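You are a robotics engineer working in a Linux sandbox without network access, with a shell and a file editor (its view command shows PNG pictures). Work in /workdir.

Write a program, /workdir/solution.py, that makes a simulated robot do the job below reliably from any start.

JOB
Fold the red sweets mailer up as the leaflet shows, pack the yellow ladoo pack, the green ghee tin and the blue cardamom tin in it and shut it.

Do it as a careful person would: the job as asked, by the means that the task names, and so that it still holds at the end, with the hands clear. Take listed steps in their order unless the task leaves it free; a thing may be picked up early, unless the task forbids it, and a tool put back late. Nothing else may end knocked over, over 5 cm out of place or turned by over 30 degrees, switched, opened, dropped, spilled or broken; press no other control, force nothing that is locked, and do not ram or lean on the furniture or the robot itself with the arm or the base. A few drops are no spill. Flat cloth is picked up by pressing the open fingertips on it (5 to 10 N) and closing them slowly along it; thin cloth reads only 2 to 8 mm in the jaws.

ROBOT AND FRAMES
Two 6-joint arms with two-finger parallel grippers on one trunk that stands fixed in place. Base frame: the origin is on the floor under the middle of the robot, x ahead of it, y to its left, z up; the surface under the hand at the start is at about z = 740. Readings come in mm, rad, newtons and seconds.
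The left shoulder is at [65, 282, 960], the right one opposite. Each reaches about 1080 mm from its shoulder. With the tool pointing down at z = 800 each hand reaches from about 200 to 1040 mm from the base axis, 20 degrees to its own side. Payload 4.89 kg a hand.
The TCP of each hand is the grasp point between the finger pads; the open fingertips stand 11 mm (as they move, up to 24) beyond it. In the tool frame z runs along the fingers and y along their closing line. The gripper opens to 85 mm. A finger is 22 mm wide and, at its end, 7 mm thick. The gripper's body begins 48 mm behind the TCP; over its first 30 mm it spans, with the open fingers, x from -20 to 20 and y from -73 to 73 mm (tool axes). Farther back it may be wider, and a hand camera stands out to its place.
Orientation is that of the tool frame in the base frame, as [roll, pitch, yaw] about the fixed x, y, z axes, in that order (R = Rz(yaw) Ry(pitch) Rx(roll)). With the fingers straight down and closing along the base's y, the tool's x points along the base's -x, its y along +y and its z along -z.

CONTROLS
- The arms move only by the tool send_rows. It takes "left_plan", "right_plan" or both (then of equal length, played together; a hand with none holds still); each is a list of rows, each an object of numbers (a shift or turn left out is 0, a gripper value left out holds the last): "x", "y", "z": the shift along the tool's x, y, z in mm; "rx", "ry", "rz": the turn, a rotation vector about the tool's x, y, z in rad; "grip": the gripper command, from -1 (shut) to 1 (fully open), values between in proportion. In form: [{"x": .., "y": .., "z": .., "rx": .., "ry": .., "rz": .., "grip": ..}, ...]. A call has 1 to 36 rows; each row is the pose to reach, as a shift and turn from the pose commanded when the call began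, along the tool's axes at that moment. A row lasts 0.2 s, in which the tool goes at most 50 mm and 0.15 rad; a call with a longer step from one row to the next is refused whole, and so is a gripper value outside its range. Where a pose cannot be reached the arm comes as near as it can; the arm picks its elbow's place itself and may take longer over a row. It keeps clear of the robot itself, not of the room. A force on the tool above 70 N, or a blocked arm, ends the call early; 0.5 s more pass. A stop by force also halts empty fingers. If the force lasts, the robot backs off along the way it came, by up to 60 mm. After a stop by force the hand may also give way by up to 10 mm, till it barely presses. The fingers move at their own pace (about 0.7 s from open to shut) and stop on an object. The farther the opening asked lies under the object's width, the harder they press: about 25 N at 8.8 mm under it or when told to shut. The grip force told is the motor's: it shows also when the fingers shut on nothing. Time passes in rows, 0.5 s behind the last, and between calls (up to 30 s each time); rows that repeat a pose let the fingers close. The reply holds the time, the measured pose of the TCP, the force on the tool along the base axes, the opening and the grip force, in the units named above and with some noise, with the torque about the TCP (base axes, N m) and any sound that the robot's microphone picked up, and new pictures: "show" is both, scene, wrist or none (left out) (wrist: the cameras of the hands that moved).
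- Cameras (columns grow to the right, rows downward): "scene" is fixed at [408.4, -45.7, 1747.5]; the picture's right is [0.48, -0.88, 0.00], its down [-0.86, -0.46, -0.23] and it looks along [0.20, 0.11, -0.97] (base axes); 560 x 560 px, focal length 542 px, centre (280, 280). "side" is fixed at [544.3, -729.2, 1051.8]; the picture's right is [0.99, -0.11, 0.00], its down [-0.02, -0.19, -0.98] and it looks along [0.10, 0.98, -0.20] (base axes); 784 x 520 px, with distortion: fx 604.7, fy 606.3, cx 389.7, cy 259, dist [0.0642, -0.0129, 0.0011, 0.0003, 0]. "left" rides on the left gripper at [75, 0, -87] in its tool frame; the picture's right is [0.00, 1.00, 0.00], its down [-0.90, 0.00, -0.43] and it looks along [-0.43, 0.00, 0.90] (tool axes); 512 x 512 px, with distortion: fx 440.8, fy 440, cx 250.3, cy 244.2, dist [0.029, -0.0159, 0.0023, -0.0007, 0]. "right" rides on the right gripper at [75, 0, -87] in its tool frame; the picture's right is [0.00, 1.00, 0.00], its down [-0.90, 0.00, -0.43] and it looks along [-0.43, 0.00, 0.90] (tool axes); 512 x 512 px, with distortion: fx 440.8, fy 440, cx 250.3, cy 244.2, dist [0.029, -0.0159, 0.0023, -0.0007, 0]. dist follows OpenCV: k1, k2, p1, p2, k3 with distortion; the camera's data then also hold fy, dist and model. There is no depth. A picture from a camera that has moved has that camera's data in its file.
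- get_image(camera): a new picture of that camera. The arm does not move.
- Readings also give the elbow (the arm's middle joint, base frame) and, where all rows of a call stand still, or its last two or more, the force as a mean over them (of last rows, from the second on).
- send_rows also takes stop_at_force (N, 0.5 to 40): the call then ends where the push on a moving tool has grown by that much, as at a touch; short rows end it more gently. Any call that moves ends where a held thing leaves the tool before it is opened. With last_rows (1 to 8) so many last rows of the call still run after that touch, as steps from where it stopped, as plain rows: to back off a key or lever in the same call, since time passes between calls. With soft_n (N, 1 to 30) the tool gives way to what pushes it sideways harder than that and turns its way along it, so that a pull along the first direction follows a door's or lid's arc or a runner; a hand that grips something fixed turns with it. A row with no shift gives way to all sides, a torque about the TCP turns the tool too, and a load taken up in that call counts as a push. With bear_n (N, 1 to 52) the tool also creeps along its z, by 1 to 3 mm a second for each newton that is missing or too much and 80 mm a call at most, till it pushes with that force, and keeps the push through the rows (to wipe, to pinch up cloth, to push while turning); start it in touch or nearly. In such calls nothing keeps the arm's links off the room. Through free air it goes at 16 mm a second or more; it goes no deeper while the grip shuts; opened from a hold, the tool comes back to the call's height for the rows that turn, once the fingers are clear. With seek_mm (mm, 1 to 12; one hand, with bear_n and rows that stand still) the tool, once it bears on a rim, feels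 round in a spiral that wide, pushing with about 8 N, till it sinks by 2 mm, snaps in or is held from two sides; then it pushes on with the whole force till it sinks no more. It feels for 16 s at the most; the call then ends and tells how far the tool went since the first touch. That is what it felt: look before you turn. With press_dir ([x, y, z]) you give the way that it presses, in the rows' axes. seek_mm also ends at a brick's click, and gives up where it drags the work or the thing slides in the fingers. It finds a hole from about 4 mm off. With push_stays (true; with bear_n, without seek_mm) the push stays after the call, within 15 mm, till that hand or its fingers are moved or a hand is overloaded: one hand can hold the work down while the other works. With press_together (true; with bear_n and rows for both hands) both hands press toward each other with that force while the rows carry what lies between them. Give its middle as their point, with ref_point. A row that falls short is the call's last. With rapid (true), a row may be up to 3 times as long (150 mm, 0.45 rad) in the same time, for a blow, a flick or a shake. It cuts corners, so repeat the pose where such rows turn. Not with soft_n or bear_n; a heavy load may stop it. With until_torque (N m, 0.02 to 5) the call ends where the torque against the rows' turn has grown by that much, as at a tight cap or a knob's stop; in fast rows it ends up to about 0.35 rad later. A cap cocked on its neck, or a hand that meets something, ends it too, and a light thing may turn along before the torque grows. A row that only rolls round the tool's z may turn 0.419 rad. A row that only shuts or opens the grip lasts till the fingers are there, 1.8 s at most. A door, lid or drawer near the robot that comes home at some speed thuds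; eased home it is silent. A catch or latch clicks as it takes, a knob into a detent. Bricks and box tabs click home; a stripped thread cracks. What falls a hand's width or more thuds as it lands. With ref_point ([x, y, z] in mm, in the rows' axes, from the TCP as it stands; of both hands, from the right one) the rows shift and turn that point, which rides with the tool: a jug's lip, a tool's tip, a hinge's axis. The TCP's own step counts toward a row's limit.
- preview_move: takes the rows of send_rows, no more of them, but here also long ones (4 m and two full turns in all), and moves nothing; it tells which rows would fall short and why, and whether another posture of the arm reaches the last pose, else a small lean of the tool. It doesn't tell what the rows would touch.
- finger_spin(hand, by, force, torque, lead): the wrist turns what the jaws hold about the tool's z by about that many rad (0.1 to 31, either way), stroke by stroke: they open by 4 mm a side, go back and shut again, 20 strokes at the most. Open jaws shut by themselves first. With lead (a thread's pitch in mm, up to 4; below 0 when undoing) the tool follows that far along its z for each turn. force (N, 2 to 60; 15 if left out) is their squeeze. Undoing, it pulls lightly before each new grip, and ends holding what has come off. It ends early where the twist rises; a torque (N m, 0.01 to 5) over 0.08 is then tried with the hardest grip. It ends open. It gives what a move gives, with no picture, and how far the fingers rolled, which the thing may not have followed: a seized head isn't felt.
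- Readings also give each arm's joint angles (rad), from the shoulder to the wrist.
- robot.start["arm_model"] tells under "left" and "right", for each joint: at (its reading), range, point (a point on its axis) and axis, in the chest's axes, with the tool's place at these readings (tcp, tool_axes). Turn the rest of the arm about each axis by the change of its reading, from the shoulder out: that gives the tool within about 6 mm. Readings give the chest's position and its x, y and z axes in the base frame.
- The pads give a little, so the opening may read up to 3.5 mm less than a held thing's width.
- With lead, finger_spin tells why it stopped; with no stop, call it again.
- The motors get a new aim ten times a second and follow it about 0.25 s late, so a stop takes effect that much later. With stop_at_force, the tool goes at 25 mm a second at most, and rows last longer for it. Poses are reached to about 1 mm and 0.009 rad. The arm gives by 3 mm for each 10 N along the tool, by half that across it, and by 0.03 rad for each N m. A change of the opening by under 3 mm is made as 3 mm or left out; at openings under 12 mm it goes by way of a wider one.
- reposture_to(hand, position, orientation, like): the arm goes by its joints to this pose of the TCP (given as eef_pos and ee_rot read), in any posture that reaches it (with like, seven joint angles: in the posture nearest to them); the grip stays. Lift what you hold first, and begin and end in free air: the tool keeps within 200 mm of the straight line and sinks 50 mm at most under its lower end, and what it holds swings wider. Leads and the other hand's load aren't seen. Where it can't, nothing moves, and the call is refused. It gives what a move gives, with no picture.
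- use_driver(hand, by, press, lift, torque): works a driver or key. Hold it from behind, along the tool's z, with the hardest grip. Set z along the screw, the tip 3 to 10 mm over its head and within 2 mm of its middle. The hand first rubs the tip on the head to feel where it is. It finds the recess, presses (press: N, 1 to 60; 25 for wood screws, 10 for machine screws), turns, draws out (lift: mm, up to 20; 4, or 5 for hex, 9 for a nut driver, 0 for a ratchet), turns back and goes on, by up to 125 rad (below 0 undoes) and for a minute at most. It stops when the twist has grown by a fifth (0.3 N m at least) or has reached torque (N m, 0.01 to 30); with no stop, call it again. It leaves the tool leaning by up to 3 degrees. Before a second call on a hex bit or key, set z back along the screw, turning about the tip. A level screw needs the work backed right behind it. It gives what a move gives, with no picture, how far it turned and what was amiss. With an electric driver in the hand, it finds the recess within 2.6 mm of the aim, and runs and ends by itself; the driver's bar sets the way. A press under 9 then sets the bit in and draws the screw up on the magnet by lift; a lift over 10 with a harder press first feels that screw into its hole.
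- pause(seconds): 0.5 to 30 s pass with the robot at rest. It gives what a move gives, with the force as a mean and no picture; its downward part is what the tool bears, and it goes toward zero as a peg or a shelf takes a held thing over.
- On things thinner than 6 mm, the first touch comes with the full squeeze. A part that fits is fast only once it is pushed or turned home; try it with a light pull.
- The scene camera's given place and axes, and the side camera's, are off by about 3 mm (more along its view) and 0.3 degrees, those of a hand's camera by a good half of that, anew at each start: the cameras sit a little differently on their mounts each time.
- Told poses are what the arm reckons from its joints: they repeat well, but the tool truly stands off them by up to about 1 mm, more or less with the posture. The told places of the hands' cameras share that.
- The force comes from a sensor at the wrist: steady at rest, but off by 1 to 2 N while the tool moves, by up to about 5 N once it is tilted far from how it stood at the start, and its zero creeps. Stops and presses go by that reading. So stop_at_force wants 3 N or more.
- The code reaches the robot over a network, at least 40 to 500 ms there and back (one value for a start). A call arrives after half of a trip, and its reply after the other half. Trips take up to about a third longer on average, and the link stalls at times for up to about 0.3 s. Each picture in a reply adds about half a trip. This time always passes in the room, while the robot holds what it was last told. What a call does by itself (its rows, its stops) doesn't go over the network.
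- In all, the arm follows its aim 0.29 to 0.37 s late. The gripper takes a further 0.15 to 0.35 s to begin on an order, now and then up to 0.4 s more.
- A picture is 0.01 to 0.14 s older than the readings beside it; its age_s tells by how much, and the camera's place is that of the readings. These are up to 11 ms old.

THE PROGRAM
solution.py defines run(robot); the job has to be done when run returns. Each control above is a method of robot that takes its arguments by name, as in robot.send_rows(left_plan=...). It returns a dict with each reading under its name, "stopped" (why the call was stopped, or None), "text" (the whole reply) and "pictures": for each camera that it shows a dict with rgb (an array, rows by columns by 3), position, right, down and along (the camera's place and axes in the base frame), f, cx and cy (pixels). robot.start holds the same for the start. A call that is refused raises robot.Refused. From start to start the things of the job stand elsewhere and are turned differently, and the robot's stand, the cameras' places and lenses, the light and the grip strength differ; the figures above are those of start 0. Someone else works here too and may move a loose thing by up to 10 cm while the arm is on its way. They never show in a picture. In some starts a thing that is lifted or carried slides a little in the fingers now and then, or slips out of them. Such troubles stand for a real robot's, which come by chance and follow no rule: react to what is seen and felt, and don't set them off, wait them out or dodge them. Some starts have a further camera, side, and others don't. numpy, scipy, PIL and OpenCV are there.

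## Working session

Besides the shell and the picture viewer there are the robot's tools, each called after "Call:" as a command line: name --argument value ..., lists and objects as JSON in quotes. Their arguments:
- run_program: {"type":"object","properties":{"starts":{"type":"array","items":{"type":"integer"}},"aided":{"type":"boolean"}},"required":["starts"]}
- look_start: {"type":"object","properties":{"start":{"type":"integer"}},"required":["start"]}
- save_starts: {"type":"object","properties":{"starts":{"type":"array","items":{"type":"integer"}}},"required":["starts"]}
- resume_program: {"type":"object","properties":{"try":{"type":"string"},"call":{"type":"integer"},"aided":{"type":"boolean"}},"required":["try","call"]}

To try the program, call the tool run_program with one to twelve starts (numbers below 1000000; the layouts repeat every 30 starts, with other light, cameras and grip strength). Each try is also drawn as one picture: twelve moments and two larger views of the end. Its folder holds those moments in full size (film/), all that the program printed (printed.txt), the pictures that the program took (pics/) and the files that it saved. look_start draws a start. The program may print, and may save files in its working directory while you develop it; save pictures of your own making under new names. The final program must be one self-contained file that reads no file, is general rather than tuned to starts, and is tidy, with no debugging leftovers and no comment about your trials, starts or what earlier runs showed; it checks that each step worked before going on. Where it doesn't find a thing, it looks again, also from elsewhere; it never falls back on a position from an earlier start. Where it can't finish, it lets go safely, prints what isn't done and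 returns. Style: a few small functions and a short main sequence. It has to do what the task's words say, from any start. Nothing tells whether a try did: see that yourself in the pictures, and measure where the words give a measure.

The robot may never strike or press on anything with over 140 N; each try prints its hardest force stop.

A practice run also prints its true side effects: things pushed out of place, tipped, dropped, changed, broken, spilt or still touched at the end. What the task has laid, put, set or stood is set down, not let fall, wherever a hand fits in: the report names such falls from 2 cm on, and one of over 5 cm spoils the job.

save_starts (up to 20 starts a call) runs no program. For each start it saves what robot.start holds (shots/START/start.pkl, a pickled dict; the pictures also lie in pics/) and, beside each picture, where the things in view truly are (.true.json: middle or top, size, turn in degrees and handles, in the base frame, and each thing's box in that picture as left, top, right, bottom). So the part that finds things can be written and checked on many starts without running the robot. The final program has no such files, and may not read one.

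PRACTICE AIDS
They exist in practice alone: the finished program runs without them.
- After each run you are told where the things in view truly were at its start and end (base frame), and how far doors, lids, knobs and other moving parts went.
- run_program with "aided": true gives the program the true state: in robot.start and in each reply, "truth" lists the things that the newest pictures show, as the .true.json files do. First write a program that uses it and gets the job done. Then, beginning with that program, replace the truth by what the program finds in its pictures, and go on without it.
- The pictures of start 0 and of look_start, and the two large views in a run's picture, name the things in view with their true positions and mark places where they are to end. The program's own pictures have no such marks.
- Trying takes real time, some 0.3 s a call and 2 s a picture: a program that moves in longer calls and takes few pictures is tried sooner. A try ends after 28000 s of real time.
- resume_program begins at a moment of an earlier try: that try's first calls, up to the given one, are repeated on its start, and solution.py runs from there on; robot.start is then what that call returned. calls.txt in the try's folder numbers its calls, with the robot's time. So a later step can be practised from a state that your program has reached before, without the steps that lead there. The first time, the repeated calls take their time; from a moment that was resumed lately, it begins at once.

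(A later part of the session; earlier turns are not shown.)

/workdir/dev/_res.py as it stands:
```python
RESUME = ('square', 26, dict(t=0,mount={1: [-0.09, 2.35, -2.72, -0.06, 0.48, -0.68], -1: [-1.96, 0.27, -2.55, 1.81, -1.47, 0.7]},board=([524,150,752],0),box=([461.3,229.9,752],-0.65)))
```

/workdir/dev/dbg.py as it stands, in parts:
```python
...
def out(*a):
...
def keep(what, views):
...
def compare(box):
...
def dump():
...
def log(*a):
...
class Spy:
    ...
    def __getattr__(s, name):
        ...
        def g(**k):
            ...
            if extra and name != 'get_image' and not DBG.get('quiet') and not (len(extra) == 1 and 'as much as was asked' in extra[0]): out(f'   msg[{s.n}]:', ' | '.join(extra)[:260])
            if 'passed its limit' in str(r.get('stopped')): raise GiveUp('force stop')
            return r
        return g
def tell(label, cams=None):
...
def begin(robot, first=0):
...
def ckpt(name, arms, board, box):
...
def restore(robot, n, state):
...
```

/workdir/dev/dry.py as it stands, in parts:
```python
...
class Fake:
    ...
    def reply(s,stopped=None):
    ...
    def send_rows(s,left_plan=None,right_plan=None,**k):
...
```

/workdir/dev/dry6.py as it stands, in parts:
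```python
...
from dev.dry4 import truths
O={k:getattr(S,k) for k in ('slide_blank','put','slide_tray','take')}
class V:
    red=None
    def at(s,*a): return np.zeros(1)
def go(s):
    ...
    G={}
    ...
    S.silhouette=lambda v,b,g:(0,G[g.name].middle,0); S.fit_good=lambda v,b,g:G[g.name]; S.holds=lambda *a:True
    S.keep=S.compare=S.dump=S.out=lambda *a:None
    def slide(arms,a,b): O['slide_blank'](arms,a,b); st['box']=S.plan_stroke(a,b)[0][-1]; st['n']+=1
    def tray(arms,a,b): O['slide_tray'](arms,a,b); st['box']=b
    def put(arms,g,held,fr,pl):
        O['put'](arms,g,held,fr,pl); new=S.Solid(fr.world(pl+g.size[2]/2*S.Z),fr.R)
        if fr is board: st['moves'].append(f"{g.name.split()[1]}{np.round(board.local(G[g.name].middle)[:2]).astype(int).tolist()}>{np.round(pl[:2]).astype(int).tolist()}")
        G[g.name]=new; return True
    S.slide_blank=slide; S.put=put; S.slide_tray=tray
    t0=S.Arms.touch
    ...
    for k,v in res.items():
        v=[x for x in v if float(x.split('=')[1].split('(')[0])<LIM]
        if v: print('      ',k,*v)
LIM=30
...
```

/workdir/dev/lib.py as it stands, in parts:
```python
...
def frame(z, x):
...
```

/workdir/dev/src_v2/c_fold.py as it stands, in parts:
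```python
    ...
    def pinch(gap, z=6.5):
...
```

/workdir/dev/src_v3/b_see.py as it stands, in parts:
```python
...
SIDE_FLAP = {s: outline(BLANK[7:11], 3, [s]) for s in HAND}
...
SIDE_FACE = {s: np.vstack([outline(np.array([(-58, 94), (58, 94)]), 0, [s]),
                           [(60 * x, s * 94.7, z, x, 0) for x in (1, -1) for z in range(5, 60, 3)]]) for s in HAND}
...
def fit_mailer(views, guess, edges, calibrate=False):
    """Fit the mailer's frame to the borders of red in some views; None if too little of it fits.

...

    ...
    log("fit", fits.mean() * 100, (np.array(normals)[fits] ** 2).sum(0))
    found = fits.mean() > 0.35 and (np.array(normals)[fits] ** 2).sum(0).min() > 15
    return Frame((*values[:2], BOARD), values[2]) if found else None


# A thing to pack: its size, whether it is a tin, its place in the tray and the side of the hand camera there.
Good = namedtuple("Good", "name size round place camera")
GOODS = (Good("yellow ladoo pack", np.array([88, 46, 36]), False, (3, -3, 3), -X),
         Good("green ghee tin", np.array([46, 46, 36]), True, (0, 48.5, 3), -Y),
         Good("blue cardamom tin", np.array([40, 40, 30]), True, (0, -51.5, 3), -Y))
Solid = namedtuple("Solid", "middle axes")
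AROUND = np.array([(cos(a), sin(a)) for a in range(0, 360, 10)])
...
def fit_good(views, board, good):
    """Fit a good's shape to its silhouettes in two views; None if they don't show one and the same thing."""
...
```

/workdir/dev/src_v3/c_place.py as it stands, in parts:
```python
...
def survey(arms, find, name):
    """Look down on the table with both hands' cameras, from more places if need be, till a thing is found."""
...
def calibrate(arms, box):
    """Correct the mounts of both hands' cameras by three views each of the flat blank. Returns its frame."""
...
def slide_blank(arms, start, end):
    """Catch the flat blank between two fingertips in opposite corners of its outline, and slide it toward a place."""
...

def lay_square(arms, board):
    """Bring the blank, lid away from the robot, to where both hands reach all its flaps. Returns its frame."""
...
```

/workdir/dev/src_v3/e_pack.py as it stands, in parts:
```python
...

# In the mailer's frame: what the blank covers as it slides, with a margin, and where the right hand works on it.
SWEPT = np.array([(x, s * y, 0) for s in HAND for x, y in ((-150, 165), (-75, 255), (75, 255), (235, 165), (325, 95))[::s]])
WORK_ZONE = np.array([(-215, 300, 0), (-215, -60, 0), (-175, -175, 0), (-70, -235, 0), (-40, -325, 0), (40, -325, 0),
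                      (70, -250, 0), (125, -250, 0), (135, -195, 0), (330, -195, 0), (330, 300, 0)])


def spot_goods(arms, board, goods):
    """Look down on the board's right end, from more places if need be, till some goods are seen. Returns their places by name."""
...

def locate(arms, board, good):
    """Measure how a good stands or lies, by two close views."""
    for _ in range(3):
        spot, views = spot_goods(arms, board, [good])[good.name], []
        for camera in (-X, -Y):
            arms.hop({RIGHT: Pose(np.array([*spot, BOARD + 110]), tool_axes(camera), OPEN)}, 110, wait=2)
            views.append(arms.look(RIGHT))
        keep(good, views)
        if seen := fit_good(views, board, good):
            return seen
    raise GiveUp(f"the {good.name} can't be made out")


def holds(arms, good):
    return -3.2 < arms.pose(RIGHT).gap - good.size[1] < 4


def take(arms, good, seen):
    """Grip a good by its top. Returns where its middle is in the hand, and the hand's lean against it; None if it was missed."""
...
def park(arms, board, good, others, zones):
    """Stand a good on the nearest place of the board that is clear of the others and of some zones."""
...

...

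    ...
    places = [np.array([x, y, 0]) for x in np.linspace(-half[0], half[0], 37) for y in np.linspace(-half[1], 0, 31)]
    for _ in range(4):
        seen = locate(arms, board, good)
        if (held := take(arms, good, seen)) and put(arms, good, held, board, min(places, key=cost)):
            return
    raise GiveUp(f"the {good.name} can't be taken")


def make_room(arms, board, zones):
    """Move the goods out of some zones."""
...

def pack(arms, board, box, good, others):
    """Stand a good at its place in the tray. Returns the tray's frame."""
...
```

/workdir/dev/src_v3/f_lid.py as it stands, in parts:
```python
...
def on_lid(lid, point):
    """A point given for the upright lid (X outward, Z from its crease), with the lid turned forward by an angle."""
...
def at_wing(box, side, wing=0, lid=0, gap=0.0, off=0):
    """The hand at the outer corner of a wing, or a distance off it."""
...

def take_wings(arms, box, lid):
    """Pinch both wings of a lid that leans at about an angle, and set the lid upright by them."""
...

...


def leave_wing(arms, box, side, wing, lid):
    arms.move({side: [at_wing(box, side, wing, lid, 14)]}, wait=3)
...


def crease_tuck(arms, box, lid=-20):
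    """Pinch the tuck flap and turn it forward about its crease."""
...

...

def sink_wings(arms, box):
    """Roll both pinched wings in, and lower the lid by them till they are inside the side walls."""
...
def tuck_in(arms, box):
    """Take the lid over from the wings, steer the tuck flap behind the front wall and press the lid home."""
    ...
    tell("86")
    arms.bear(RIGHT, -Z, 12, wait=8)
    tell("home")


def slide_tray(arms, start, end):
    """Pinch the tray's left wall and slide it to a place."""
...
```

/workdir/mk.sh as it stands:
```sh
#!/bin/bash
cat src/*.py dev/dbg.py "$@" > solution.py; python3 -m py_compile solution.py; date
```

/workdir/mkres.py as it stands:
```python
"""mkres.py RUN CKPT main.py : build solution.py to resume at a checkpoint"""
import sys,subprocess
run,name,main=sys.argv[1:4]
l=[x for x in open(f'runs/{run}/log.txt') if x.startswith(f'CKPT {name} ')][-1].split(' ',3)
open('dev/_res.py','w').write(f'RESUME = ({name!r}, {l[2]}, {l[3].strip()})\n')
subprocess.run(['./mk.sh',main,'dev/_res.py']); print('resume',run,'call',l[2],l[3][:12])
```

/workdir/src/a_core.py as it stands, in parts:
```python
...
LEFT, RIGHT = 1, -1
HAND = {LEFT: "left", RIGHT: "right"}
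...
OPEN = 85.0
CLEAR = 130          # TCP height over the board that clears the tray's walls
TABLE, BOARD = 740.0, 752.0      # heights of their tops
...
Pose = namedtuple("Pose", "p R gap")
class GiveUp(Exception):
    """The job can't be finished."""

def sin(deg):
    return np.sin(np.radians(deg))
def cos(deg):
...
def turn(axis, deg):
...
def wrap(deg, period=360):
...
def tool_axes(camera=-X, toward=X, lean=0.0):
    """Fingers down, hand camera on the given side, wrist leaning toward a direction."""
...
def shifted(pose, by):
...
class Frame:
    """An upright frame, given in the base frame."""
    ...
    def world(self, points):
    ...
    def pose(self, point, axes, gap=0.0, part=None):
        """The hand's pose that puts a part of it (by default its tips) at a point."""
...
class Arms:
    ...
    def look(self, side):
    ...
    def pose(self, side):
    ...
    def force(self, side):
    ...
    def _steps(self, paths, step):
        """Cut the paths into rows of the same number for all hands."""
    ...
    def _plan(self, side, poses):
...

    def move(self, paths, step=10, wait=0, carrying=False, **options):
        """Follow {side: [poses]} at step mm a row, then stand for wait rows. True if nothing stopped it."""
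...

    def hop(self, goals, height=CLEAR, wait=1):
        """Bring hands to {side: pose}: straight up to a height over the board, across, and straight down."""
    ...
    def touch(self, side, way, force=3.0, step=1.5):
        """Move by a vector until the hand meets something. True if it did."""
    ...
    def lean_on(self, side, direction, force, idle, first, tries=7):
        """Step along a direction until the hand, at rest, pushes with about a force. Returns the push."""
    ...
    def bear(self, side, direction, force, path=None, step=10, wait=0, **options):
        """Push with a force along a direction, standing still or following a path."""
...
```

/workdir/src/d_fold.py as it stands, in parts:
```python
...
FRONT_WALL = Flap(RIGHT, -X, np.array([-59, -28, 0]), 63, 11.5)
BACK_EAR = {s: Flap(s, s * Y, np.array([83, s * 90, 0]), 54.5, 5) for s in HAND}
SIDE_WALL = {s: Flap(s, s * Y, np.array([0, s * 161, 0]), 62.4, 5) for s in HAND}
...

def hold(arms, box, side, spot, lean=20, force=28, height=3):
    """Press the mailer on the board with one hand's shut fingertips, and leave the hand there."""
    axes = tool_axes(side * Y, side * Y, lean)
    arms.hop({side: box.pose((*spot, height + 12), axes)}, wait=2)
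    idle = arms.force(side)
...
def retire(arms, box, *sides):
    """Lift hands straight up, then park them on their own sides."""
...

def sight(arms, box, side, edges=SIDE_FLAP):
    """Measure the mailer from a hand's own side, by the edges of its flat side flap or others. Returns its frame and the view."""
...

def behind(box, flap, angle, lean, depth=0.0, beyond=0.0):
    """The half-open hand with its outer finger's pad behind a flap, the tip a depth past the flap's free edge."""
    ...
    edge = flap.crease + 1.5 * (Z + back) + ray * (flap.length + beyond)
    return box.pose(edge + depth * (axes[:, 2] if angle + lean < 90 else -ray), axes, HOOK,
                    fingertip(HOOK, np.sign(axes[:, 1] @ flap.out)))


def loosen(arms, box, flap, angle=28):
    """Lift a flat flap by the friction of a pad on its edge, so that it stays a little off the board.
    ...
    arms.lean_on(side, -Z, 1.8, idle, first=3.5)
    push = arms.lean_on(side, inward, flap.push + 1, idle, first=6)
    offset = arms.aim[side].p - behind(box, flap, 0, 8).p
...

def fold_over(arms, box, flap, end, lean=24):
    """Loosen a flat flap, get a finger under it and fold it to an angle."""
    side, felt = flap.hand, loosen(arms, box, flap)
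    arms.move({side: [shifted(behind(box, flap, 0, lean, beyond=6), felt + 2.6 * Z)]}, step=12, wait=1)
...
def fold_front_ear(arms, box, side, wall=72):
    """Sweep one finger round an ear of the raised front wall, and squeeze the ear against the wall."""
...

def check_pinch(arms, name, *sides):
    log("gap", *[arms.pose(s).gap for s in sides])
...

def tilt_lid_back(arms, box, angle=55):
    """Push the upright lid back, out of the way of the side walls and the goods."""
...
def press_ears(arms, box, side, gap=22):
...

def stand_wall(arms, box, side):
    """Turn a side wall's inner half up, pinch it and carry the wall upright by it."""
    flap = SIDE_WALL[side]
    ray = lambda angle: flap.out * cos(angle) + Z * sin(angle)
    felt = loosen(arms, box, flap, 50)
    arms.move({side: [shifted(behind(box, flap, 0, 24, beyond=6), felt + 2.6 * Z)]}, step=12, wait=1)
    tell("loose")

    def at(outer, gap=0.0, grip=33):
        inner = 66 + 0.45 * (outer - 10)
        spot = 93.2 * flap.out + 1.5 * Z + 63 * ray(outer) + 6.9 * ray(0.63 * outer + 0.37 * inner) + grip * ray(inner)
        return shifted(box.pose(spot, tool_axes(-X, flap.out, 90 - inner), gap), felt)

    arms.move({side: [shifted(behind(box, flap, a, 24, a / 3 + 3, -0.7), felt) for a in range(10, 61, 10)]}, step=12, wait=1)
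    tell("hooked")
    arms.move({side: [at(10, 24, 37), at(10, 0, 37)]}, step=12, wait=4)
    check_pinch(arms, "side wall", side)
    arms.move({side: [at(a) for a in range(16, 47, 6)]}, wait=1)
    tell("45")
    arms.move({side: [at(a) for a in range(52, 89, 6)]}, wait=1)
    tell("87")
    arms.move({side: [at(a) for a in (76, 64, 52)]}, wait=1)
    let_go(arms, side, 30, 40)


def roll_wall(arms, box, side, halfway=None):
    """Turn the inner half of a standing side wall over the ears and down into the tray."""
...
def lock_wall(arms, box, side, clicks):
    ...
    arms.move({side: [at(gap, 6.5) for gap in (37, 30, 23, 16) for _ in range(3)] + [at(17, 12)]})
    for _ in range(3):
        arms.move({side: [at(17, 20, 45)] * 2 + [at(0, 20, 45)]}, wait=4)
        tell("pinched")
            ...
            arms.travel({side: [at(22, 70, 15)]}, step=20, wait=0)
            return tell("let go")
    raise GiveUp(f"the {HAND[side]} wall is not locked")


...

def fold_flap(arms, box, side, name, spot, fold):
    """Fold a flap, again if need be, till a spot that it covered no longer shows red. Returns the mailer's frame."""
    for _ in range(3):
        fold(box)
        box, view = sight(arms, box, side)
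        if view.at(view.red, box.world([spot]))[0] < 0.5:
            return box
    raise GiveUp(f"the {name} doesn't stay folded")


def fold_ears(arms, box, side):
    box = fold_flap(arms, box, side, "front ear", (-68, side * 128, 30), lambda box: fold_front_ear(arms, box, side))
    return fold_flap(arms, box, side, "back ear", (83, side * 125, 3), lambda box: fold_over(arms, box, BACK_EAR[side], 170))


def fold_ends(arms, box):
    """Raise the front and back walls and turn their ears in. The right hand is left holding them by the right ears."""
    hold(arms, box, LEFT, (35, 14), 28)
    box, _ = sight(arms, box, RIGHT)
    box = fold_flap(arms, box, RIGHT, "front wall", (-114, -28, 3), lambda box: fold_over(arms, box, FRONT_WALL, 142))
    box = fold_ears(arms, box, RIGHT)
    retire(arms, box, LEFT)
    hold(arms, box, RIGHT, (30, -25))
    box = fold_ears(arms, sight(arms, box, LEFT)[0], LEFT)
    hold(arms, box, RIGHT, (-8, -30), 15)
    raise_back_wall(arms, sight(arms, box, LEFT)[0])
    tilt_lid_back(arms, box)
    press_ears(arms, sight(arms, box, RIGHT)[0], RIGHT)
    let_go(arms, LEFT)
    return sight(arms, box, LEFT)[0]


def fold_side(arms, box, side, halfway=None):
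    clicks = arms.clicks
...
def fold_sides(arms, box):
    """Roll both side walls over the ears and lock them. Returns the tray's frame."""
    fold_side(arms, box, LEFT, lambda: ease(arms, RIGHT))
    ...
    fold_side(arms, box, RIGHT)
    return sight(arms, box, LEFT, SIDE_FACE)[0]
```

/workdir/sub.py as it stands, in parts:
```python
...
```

```bash
cd /workdir && grep -A14 -m1 "room -3.0" runs/052_start28/log.txt | cut -c1-200 | head -8; python3 - <<'EOF'
from sub import *
# ---- core
sub(A,'''def sin(deg):''','''def tries(failure, count=3):
    """Count the tries at a step, and give up when they are used up."""
    yield from range(count)
    raise GiveUp(failure)


def sin(deg):''')
between(A,'    def move(self','    def hop(self','''    def move(self, paths, step=10, wait=0, **options):
        """Follow {side: [poses]} at step mm a row, then stand for wait rows. False if a touch ended it."""
        rows = {s: r + r[-1:] * wait for s, r in self._steps(paths, step).items()}
        while any(rows.values()):
            part = {s: r[:36] for s, r in rows.items()}
            self.reply = self.robot.send_rows(**{f"{HAND[s]}_plan": self._plan(s, r) for s, r in part.items()}, **options)
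            stop, text = self.reply["stopped"], self.reply["text"]
            self.clicks += text.count("click")
            for s, r in part.items():
                self.aim[s] = self.pose(s)._replace(gap=r[-1].gap) if stop or "bear_n" in options or "out of reach" in text else r[-1]
            if "out of reach" in text:
                raise GiveUp("a hand can't reach its place")
            if stop and "left the tool" not in stop:
                if "stop_at_force" in options:
                    return False
                raise GiveUp(f"a hand was stopped on its way ({stop})")
            done = int(re.search(r"stopped in row (\\d+)", text).group(1)) if stop else 36
            rows = {s: r[done:] for s, r in rows.items()}
            if stop and any(rows.values()):
                rows = self._steps(rows, step)
        return True

    def travel(self, paths, step=45, wait=1):
        """Move through free air, and take up from the pose that was reached."""
        self.move(paths, step, wait)
        for s in paths:
            self.aim[s] = self.pose(s)._replace(gap=self.aim[s].gap)

''')
# ---- seeing
sub(B,"found = fits.mean() > 0.35 and","found = fits.mean() > 0.55 and")
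sub(B,'''# A thing to pack''','''def search_mailer(view, guess, edges):
    """The frame, up to 12 cm from a guess, at which red lies best inside some edges and not outside them."""
    shifts = np.array([(x, y, 0) for x in range(-120, 121, 6) for y in range(-120, 121, 6)])
    normals = 5 * edges[:, 3:] @ [X, Y]

    def best_shift(frame):
        inside, outside = (view.at(view.red, frame.world(edges[:, :3] + n) + shifts[:, None]) for n in (-normals, normals))
        score = (inside - outside).mean(1)
        return score.max(), Frame(frame.origin + shifts[score.argmax()], frame.yaw)

    score, box = max((best_shift(Frame(guess.origin, guess.yaw + yaw)) for yaw in range(-30, 31, 5)), key=lambda b: b[0])
    return box if score > 0.6 else guess


# A thing to pack''')
sub(B,"False, (3, -3, 3), -X)","False, (9, -3, 3), -X)")
sub(B,"True, (0, 48.5, 3), -Y)","True, (2, 48.5, 3), -Y)")
sub(B,"True, (0, -51.5, 3), -Y)","True, (4, -51.5, 3), -Y)")
# ---- placing
between(C,'def lay_square',None,'''def packing_place(box):
    """Where both hands reach round the lid."""
    return Frame((565, min(box.origin[1], 160), BOARD), 0)


def lay_square(arms, board):
    """Bring the blank, lid away from the robot, to where both hands reach all its flaps. Returns its frame."""
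    far = np.interp(board.origin[0], (524, 684), (0, 1))
    x = board.origin[0] - 62 - 18 * far
    place = Frame((x, min(board.origin[1] + 80, x / 2), BOARD), 8 * far)
    for _ in tries("the blank can't be laid square", 10):
        box = survey(arms, find_blank, "mailer")
        swept = [between(box, place, part).world(SWEPT) for part in np.linspace(0, 1, 13)]
        make_room(arms, board, swept + [place.world(WORK_ZONE), packing_place(place).world(TRAY_ZONE)])
        if np.linalg.norm(box.origin - place.origin) > 12 or abs(wrap(box.yaw - place.yaw)) > 4:
            slide_blank(arms, box, place)
        elif box := calibrate(arms, box):
            return box
''')
# ---- folding
sub(D,"lean=20, force=28, height=3):","lean=20, force=28):")
sub(D,"(*spot, height + 12)","(*spot, 15)")
between(D,'def sight','def behind','''def sight(arms, box, side, edges=SIDE_FLAP, x=0):
    """Measure the mailer from a hand's own side, by its flat side flap or other edges. Returns its frame and the view."""
    retire(arms, box, side)
    for attempt in tries("the mailer is no longer to be seen", 5):
        arms.travel({side: [box.pose((x, side * 230, 170 + 40 * attempt), tool_axes(side * Y), OPEN)]}, wait=3)
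        view = arms.look(side)
        keep(box, [view])
        if seen := fit_mailer([view], box, edges[side]):
            compare(seen)
            return seen, view
        box = search_mailer(view, box, edges[side])


''')
sub(D,'def fold_over(arms, box, flap, end, lean=24):\n    """Loosen a flat flap, get a finger under it and fold it to an angle."""\n    side, felt = flap.hand, loosen(arms, box, flap)',
      'def fold_over(arms, box, flap, end, attempt, lean=24):\n    """Loosen a flat flap, get a finger under it and fold it to an angle."""\n    side, felt = flap.hand, loosen(arms, box, flap, 28, attempt)')
sub(D,"def loosen(arms, box, flap, angle=28):","def loosen(arms, box, flap, angle, attempt):")
sub(D,"arms.lean_on(side, inward, flap.push + 1, idle, first=6)","arms.lean_on(side, inward, flap.push + 1 + 1.5 * attempt, idle, first=6)")
between(D,'def check_pinch','def tilt_lid_back','''def pinch(arms, goals, step=10):
    """Shut the jaws on card at {side: pose}. Where they miss it, open them, draw back and return False."""
    arms.move({s: [goal] for s, goal in goals.items()}, step, wait=4)
    log("gap", *[arms.pose(s).gap for s in goals])
    tell("pinched")
    held = all(arms.pose(s).gap > 1.5 for s in goals)
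    if not held:
        for side in goals:
            let_go(arms, side, 30)
    return held


def raise_back_wall(arms, box):
    """Pinch the left back ear, swing the wall up by it and press the ear on the floor."""
    def at(angle, gap):
        spot = np.array([59, 90, 1.5]) + turn(Y, -angle) @ np.array([44, 0, 34])
        return box.pose(spot, tool_axes(-X, X, 58 - angle), gap, part=np.zeros(3))

    for _ in tries("the fingers miss the left back ear"):
        box, _ = sight(arms, box, LEFT)
        arms.hop({LEFT: shifted(at(0, 40), 45 * Z)}, wait=0)
        arms.move({LEFT: [at(0, 40)]}, step=15, wait=1)
        if pinch(arms, {LEFT: at(0, 0)}):
            break
    arms.move({LEFT: [at(a, 0) for a in (*range(6, 91, 6), 92)]}, wait=1)
    tell("90")
    arms.lean_on(LEFT, -Z, 22, arms.force(LEFT), first=3)


''')
between(D,'def stand_wall','def roll_wall','''def stand_wall(arms, box, side):
    """Turn a side wall's inner half up, pinch it and carry the wall upright by it."""
    flap = SIDE_WALL[side]
    ray = lambda angle: flap.out * cos(angle) + Z * sin(angle)

    def at(outer, gap=0.0, grip=33):
        inner = 66 + 0.45 * (outer - 10)
        spot = 93.2 * flap.out + 1.5 * Z + 63 * ray(outer) + 6.9 * ray(0.63 * outer + 0.37 * inner) + grip * ray(inner)
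        return shifted(box.pose(spot, tool_axes(-X, flap.out, 90 - inner), gap), felt)

    for attempt in tries(f"the {HAND[side]} wall can't be lifted"):
        felt = loosen(arms, box, flap, 50, attempt)
        arms.move({side: [shifted(behind(box, flap, 0, 24, beyond=6), felt + 2.6 * Z)]}, step=12, wait=1)
        tell("loose")
        hook = [shifted(behind(box, flap, a, 24, a / 3 + 3, -0.7), felt) for a in range(10, 61, 10)]
        arms.move({side: hook + hook[-1:] + [at(10, 24, 37)]}, step=12)
        if pinch(arms, {side: at(10, 0, 37)}):
            break
    arms.move({side: [at(a) for a in range(16, 89, 6)]}, wait=1)
    tell("87")
    arms.move({side: [at(a) for a in (76, 64, 52)]}, wait=1)
    let_go(arms, side, 30, 40)


''')
sub(D,'''    for _ in range(3):
        arms.move({side: [at(17, 20, 45)] * 2''','''    for _ in tries(f"the {HAND[side]} wall doesn't lock"):
        arms.move({side: [at(17, 20, 45)] * 2''')
sub(D,'''            return tell("let go")
    raise GiveUp(f"the {HAND[side]} wall is not locked")
''','''            tell("let go")
            return
''')
between(D,'def fold_flap','def fold_side(','''def fold_flap(arms, box, side, name, spot, fold):
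    """Fold a flap, again if need be, till a spot that it covered is seen not to be red. Returns the mailer's frame."""
    for attempt in tries(f"the {name} doesn't stay folded", 4):
        fold(box, attempt)
        box, view = sight(arms, box, side, x=spot[0] / 2)
        if view.at(view.red, box.world([spot]), outside=1)[0] < 0.5:
            return box


def fold_ears(arms, box, side):
    box = fold_flap(arms, box, side, "front ear", (-68, side * 128, 30), lambda box, _: fold_front_ear(arms, box, side))
    return fold_flap(arms, box, side, "back ear", (83, side * 125, 3), lambda box, n: fold_over(arms, box, BACK_EAR[side], 170, n))


def fold_ends(arms, box):
    """Raise the front and back walls and turn their ears in. The right hand is left holding them by the right ears."""
    hold(arms, box, LEFT, (35, 14), 28, 38)
    box, _ = sight(arms, box, RIGHT)
    box = fold_flap(arms, box, RIGHT, "front wall", (-107, -45, 3), lambda box, n: fold_over(arms, box, FRONT_WALL, 142, n))
    box = fold_ears(arms, box, RIGHT)
    retire(arms, box, LEFT)
    hold(arms, box, RIGHT, (30, -25))
    box = fold_ears(arms, sight(arms, box, LEFT)[0], LEFT)
    hold(arms, box, RIGHT, (-8, -30), 15)
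    raise_back_wall(arms, box)
    tilt_lid_back(arms, box)
    press_ears(arms, sight(arms, box, RIGHT)[0], RIGHT)
    let_go(arms, LEFT)
    return sight(arms, box, LEFT)[0]


''')
sub(D,'''    """Roll both side walls over the ears and lock them. Returns the tray's frame."""''','''    """Roll both side walls over the ears and lock them. Returns about the tray's frame."""''')
sub(D,"    return sight(arms, box, LEFT, SIDE_FACE)[0]\n","    return box\n")
# ---- packing
sub(E,"# In the mailer's frame: what the blank covers as it slides, with a margin, and where the right hand works on it.",
      "# In the mailer's frame, with margins: what the blank covers as it slides, where the right hand works on it, and the tray.")
sub(E,"(330, -195, 0), (330, 300, 0)])\n","(330, -195, 0), (330, 300, 0)])\nTRAY_ZONE = np.array([(-130, 300, 0), (-130, -150, 0), (0, -185, 0), (170, -185, 0), (170, 300, 0)])\n")
between(E,'def locate','def holds','''def locate(arms, board, good):
    """Measure how a good stands or lies, by two close views."""
    for _ in tries(f"the {good.name} can't be made out"):
        spot, views = spot_goods(arms, board, [good])[good.name], []
        for camera in (-X, -Y):
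            arms.hop({RIGHT: Pose(np.array([*spot, BOARD + 110]), tool_axes(camera), OPEN)}, 110, wait=2)
            views.append(arms.look(RIGHT))
        keep(good, views)
        if seen := fit_good(views, board, good):
            return seen


''')
sub(E,'''    for _ in range(4):
        seen = locate(arms, board, good)
        if (held := take(arms, good, seen)) and put(arms, good, held, board, min(places, key=cost)):
            return
    raise GiveUp(f"the {good.name} can't be taken")
''','''    for _ in tries(f"the {good.name} can't be moved aside", 4):
        seen = locate(arms, board, good)
        if (held := take(arms, good, seen)) and put(arms, good, held, board, min(places, key=cost)):
            return
''')
between(E,'def pack(',None,'''def place_tray(arms, box, place):
    """Pinch the tray's left wall and slide it to a place. Returns its frame."""
    at = lambda frame, gap: frame.pose((-10, 89.7, 52), tool_axes(), gap)
    for _ in tries("the tray can't be slid", 4):
        box, _ = sight(arms, box, LEFT, SIDE_FACE)
        if np.linalg.norm(box.origin - place.origin) < 15 and abs(wrap(box.yaw - place.yaw)) < 6:
            return box
        arms.hop({LEFT: at(box, 30)})
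        if pinch(arms, {LEFT: at(box, 7)}):
            box = place
            arms.move({LEFT: [at(box, 7)]}, wait=2)
            tell("slid")
            let_go(arms, LEFT, 30, 30)


def pack(arms, board, box, good, others):
    """Stand a good at its place in the tray. Returns the tray's frame."""
    top = np.column_stack([AROUND * good.size[:2] / 3, np.full(len(AROUND), good.size[2])]) + good.place
    for _ in tries(f"the {good.name} is not packed", 6):
        seen = locate(arms, board, good)
        if seen.axes[2, 2] < cos(8):
            park(arms, board, good, others, [box.world(TRAY_ZONE)])
        elif held := take(arms, good, seen):
            past_wing = box.pose((-15, -215, CLEAR), tool_axes(good.camera), good.size[1] - 5, np.zeros(3))
            arms.hop({RIGHT: past_wing}, wait=0)
            box, _ = sight(arms, box, LEFT, SIDE_FACE)
            put(arms, good, held, box, good.place)
            retire(arms, box, RIGHT)
            box, view = sight(arms, box, RIGHT if good.place[1] > 0 else LEFT, SIDE_FACE)
            log("covered", view.at(view.red, box.world(top), outside=1).mean() * 100)
            if view.at(view.red, box.world(top), outside=1).mean() < 0.7:
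                return box
''')
# ---- lid
between(F,'def take_wings','def leave_wing','''def take_wings(arms, box, lid=-18):
    """Pinch both wings of the lid, which leans back, and set it upright by them. Returns the tray's frame."""
    def astride(side, off):
        return shifted(at_wing(box, side, gap=70, off=off), -box.R @ X * 82 * sin(lid))

    for _ in tries("the fingers miss the lid's wings"):
        box, _ = sight(arms, box, LEFT, SIDE_FACE)
        arms.travel({s: [shifted(astride(s, 50), box.R @ Y * s * 50), astride(s, 50)] for s in HAND}, wait=0)
        arms.move({s: [astride(s, 0)] + [at_wing(box, s, gap=16)] * 3 for s in HAND}, step=12, wait=1)
        if pinch(arms, {s: at_wing(box, s) for s in HAND}):
            return box


''')
between(F,'def crease_tuck','def sink_wings','''def crease_tuck(arms, box):
    """Pinch the tuck flap and turn it forward about its crease. The lid is let come a little forward with it."""
    def at(tuck, lid, gap=0.0, height=35):
        spot = on_lid(lid, 114.6 * Z + turn(Y, -tuck) @ (15 * Y + height * Z))
        return box.pose(spot, turn(Y, -lid - tuck) @ tool_axes(Y), gap)

    for _ in tries("the fingers miss the tuck flap"):
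        box, _ = sight(arms, box, LEFT, SIDE_FACE)
        above = at(0, -20, 80, 75)
        arms.hop({LEFT: above}, above.p[2] - BOARD, wait=0)
        arms.move({LEFT: [at(0, -20, 80)]}, step=20, wait=1)
        if pinch(arms, {LEFT: at(0, -20)}):
            break
    arms.move({LEFT: [at(a, np.interp(a, (0, 16, 104), (-20, -14, -12))) for a in range(8, 105, 8)]}, step=15, wait=2)
    tell("104")
    back = [at(a, np.interp(a, (48, 104), (-17, -12))) for a in range(96, 47, -8)]
    arms.move({LEFT: back + [at(48, -17, 30)] * 4 + [at(48, -17, 30, 85)]}, step=15)
    tell("off")


''')
sub(F,'''    arms.bear(RIGHT, -Z, 12, wait=8)
    tell("home")
''','''    arms.bear(RIGHT, -Z, 12, wait=8)
    tell("home")
    retire(arms, box, LEFT, RIGHT)
''')
between(F,'def slide_tray',None,'''def is_shut(arms, box):
    """Look across the top of the box: nothing red may stand over its front."""
    arms.travel({LEFT: [box.pose((-20, 190, 75), tool_axes(Y, Y, 35), OPEN)]}, wait=2)
    view = arms.look(LEFT)
    keep(box, [view])
    retire(arms, box, LEFT)
    return view.at(view.red, box.world([(x, 0, 84) for x in range(-50, 0, 5)]), outside=1).mean() < 0.15


def shut_lid(arms, box):
    """Fold the lid's flaps, shut it and see that it stays shut."""
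    crease_tuck(arms, box)
    box = take_wings(arms, box)
    sink_wings(arms, box)
    tuck_in(arms, box)
    for attempt in tries("the lid doesn't stay shut"):
        box, _ = sight(arms, box, LEFT, SIDE_FACE)
        if is_shut(arms, box):
            return
        arms.hop({RIGHT: box.pose((-35, -20, 110), tool_axes(-Y))})
        arms.bear(RIGHT, -Z, 12 + 5 * attempt, wait=20)
        retire(arms, box, RIGHT)


def give_up(arms):
    """Set down what the right hand carries, open both hands and lift them clear."""
    for side in HAND:
        try:
            if arms.pose(side).gap > 30 and arms.reply[f"{HAND[side]}_grasp_force"] > 8:
                arms.touch(side, (TABLE + 25 - arms.pose(side).p[2]) * Z, step=5)
            let_go(arms, side, min(OPEN, arms.pose(side).gap + 14), 30)
            arms.travel({side: [shifted(arms.aim[side], 100 * Z)]})
        except (GiveUp, arms.robot.Refused) as why:
            print(f"The {HAND[side]} hand is not clear: {why}.")
''')
open('dev/m5.py','w').write('''

RESUME = None


def run(robot):
    arms, board, box = restore(robot, *RESUME[1:]) if RESUME else (begin(robot), None, None)
    names = ['start', 'square', 'ends', 'sides', 'placed', 'packed']
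    at = names.index(RESUME[0]) if RESUME else 0
    try:
        if at < 1:
            board = survey(arms, find_board, "board")
            box = lay_square(arms, board); ckpt('square', arms, board, box)
        if at < 2:
            box = fold_ends(arms, box); ckpt('ends', arms, board, box)
        if at < 3:
            box = fold_sides(arms, box); ckpt('sides', arms, board, box)
        if at < 4:
            box = place_tray(arms, box, packing_place(box)); ckpt('placed', arms, board, box)
        if at < 5:
            for k, good in enumerate(GOODS):
                box = pack(arms, board, box, good, GOODS[k + 1:])
            ckpt('packed', arms, board, box)
        shut_lid(arms, box)
        tell('end', ('scene', 'left', 'right')); out('DONE')
    except GiveUp as why:
        print("not done:", why); tell('gave up'); out('GAVE UP', why)
        give_up(arms)
    finally:
        dump()
''')
sub('dev/dbg.py',"            if 'passed its limit' in str(r.get('stopped')): raise GiveUp('force stop')\n","")
# dry run
sub('dev/dry6.py',"'slide_tray'","'place_tray'",2)
sub('dev/dry6.py',"    def tray(arms,a,b): O['place_tray'](arms,a,b); st['box']=b\n","""    def tray(arms,a,b):
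        lg=S.let_go
        def moved(*x): st['box']=b; lg(*x)
        S.let_go=moved; r=O['place_tray'](arms,a,b); S.let_go=lg; return r
""")
sub('dev/dry6.py',"S.slide_tray=tray","S.place_tray=tray")
sub('dev/dry6.py',"def at(s,*a)","def at(s,*a,**k)")
sub('dev/dry6.py',"S.keep=S.compare","S.ckpt=S.keep=S.compare")
sub('dev/dry6.py',"        v=[x for x in v if float(x.split('=')[1].split('(')[0])<LIM]","        v=[x for x in v if float(x.split('=')[1].split('(')[0])<(11 if x.startswith('arms') else LIM)]")
EOF
./mk.sh dev/m5.py; python3 -m dev.dry6 2>&1 | cut -c1-170
```

```text
   room -3.0
   good 23.4 [689.3, -27.1, 770.0] 0.0
   gap 45.2
   msg[20]: stopped in row 5 (right hand): the held thing left the tool; the commanded pose is now the measured one
[22] over: M[498,226,753] y-90.0 t0  | L[0,0,2] R[0,0,-1]
   good 25.0 [689.0, -26.9, 770.0] 0.0
   gap 45.2
[33] over: M[498,226,753] y-90.0 t0  | L[1,0,2] R[-1,1,-1]
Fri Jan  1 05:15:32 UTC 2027
0 [684. 145.] strokes 1 ghee[11, -133]>[113, -152]
       shut_lid>crease_tuck Lq4=4 Ltable=9(w2)
       fold_sides>fold_side>lock_wall Ltable=-13(cam) Rtable=-13(cam)
1 [545. 159.] strokes 1 ladoo[81, -260]>[91, -295] cardamom[-143, -146]>[-178, -185]
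       shut_lid>crease_tuck Lq4=4 Ltable=9(w2)
       fold_sides>fold_side>lock_wall Lplate=7(w2) Ltable=-13(cam) Rtable=-13(cam)
3 [524. 150.] strokes 1
       shut_lid>crease_tuck Lq4=4 Ltable=9(w2)
       fold_sides>fold_side>lock_wall Lplate=-2(w2) Ltable=-13(cam) Rtable=-13(cam)
5 [522.  64.] strokes 1 ghee[-26, -212]>[-10, -274] cardamom[-90, -366]>[-94, -308]
       fold_sides>fold_side>lock_wall Lplate=-0(w2) Ltable=-13(cam) Rtable=-13(cam)
       shut_lid>crease_tuck Ltable=9(w2)
       pack>park>take Rtable=7(box)
6 [578. 116.] strokes 1
       shut_lid>crease_tuck Lq4=4 Ltable=9(w2)
       fold_sides>fold_side>lock_wall Ltable=-13(cam) Rtable=-13(cam)
7 [581. 198.] strokes 1 ladoo[-133, -263]>[-164, -254] cardamom[128, -222]>[125, -257] ghee[-133, -361]>[-134, -305]
       shut_lid>crease_tuck Lq4=4 Ltable=9(w2)
       fold_sides>fold_side>lock_wall Ltable=-13(cam) Rtable=-13(cam)
8 [524.   0.] strokes 1 ladoo[-138, -351]>[-137, -305]
       fold_sides>fold_side>lock_wall Lplate=5(w2) Ltable=-13(cam) Rplate=19(w2) Rtable=-13(cam)
       shut_lid>crease_tuck Ltable=9(w2)
9 [632.  43.] strokes 1 cardamom[-117, -201]>[-136, -216]
       fold_sides>fold_side>lock_wall Ltable=-13(cam) Rtable=-13(cam)
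       shut_lid>crease_tuck Ltable=9(w2)
10 [580.  73.] strokes 1 cardamom[3, -220]>[-84, -287]
       shut_lid>crease_tuck Lq4=4 Ltable=9(w2)
       fold_sides>fold_side>lock_wall Ltable=-13(cam) Rtable=-13(cam)
11 [634. 110.] strokes 1 ghee[-25, -208]>[-21, -274] cardamom[71, -353]>[73, -308]
       shut_lid>crease_tuck Lq4=4 Ltable=9(w2)
       fold_sides>fold_side>lock_wall Ltable=-13(cam) Rtable=-13(cam)
12 [524. 150.] strokes 1 ghee[18, -159]>[31, -214] ladoo[-11, -359]>[-27, -305]
       shut_lid>crease_tuck Lq4=4 Ltable=9(w2)
       fold_sides>fold_side>lock_wall Lplate=-2(w2) Ltable=-13(cam) Rtable=-13(cam)
14 [624. 100.] strokes 2 cardamom[-119, -178]>[-146, -205]
       shut_lid>crease_tuck Lq4=4 Ltable=9(w2)
       fold_sides>fold_side>lock_wall Ltable=-13(cam) Rtable=-13(cam)
       lay_square>slide_blank Rfar=16
15 [524.   0.] strokes 2 cardamom[-124, -220]>[-157, -216]
       fold_sides>fold_side>lock_wall Lplate=5(w2) Ltable=-13(cam) Rplate=19(w2) Rtable=-13(cam)
       shut_lid>crease_tuck Ltable=9(w2)
17 [524. 150.] strokes 1 ghee[43, -358]>[41, -305]
       shut_lid>crease_tuck Lq4=4 Ltable=9(w2)
       fold_sides>fold_side>lock_wall Lplate=-2(w2) Ltable=-13(cam) Rtable=-13(cam)
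20 [581. 148.] strokes 1 ladoo[63, -152]>[64, -234] ghee[-77, -355]>[-72, -305]
       shut_lid>crease_tuck Lq4=4 Ltable=9(w2)
       fold_sides>fold_side>lock_wall Ltable=-13(cam) Rtable=-13(cam)
21 [674. 128.] strokes 1 ladoo[63, -156]>[73, -214] ghee[-130, -203]>[-134, -214] cardamom[-84, -111]>[-84, -277]
       shut_lid>crease_tuck Lq4=4 Ltable=9(w2)
       fold_sides>fold_side>lock_wall Ltable=-13(cam) Rtable=-13(cam)
22 [530.  69.] strokes 1
       shut_lid>crease_tuck Lq4=5 Ltable=9(w2)
       fold_sides>fold_side>lock_wall Lplate=2(w2) Ltable=-13(cam) Rtable=-13(cam)
23 [684.  77.] strokes 1
       fold_ends>raise_back_wall Lfar=20
       shut_lid>crease_tuck Lq4=4 Ltable=9(w2)
       fold_sides>fold_side>lock_wall Ltable=-13(cam) Rtable=-13(cam)
25 [534. 163.] strokes 1 ghee[-21, -356]>[-21, -305]
       shut_lid>crease_tuck Lq4=4 Ltable=9(w2)
       fold_sides>fold_side>lock_wall Lplate=2(w2) Ltable=-13(cam) Rtable=-13(cam)
26 [574.  50.] strokes 1 ladoo[28, -239]>[46, -254] ghee[24, -362]>[21, -305]
       fold_sides>fold_side>lock_wall Ltable=-13(cam) Rtable=-13(cam)
       shut_lid>crease_tuck Ltable=9(w2)
28 [581. 150.] strokes 1 ladoo[110, -179]>[109, -234] ghee[-58, -189]>[-134, -234] cardamom[-9, -359]>[-10, -308]
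       shut_lid>crease_tuck Lq4=4 Ltable=9(w2)
       fold_sides>fold_side>lock_wall Ltable=-13(cam) Rtable=-13(cam)
       pack>park>take Rtable=7(box)
```

```bash
cd /workdir && python3 - <<'EOF'
from sub import *
sub(F,"np.interp(a, (0, 16, 104), (-20, -14, -12))) for a in range(8, 105, 8)]","np.interp(a, (0, 16, 98), (-20, -14, -13))) for a in range(8, 99, 6)]")
sub(F,"np.interp(a, (48, 104), (-17, -12))) for a in range(96, 47, -8)]","np.interp(a, (48, 98), (-17, -13))) for a in range(88, 47, -8)]")
EOF
./mk.sh dev/m5.py; python3 -m dev.dry6 3 21 2>&1 | cut -c1-170; cp -r src dev/src_v4
```

```text
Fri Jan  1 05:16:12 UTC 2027
3 [524. 150.] strokes 1
       fold_sides>fold_side>lock_wall Lplate=-2(w2) Ltable=-13(cam) Rtable=-13(cam)
21 [674. 128.] strokes 1 ladoo[63, -156]>[73, -214] ghee[-130, -203]>[-134, -214] cardamom[-84, -111]>[-84, -277]
       fold_sides>fold_side>lock_wall Ltable=-13(cam) Rtable=-13(cam)
```

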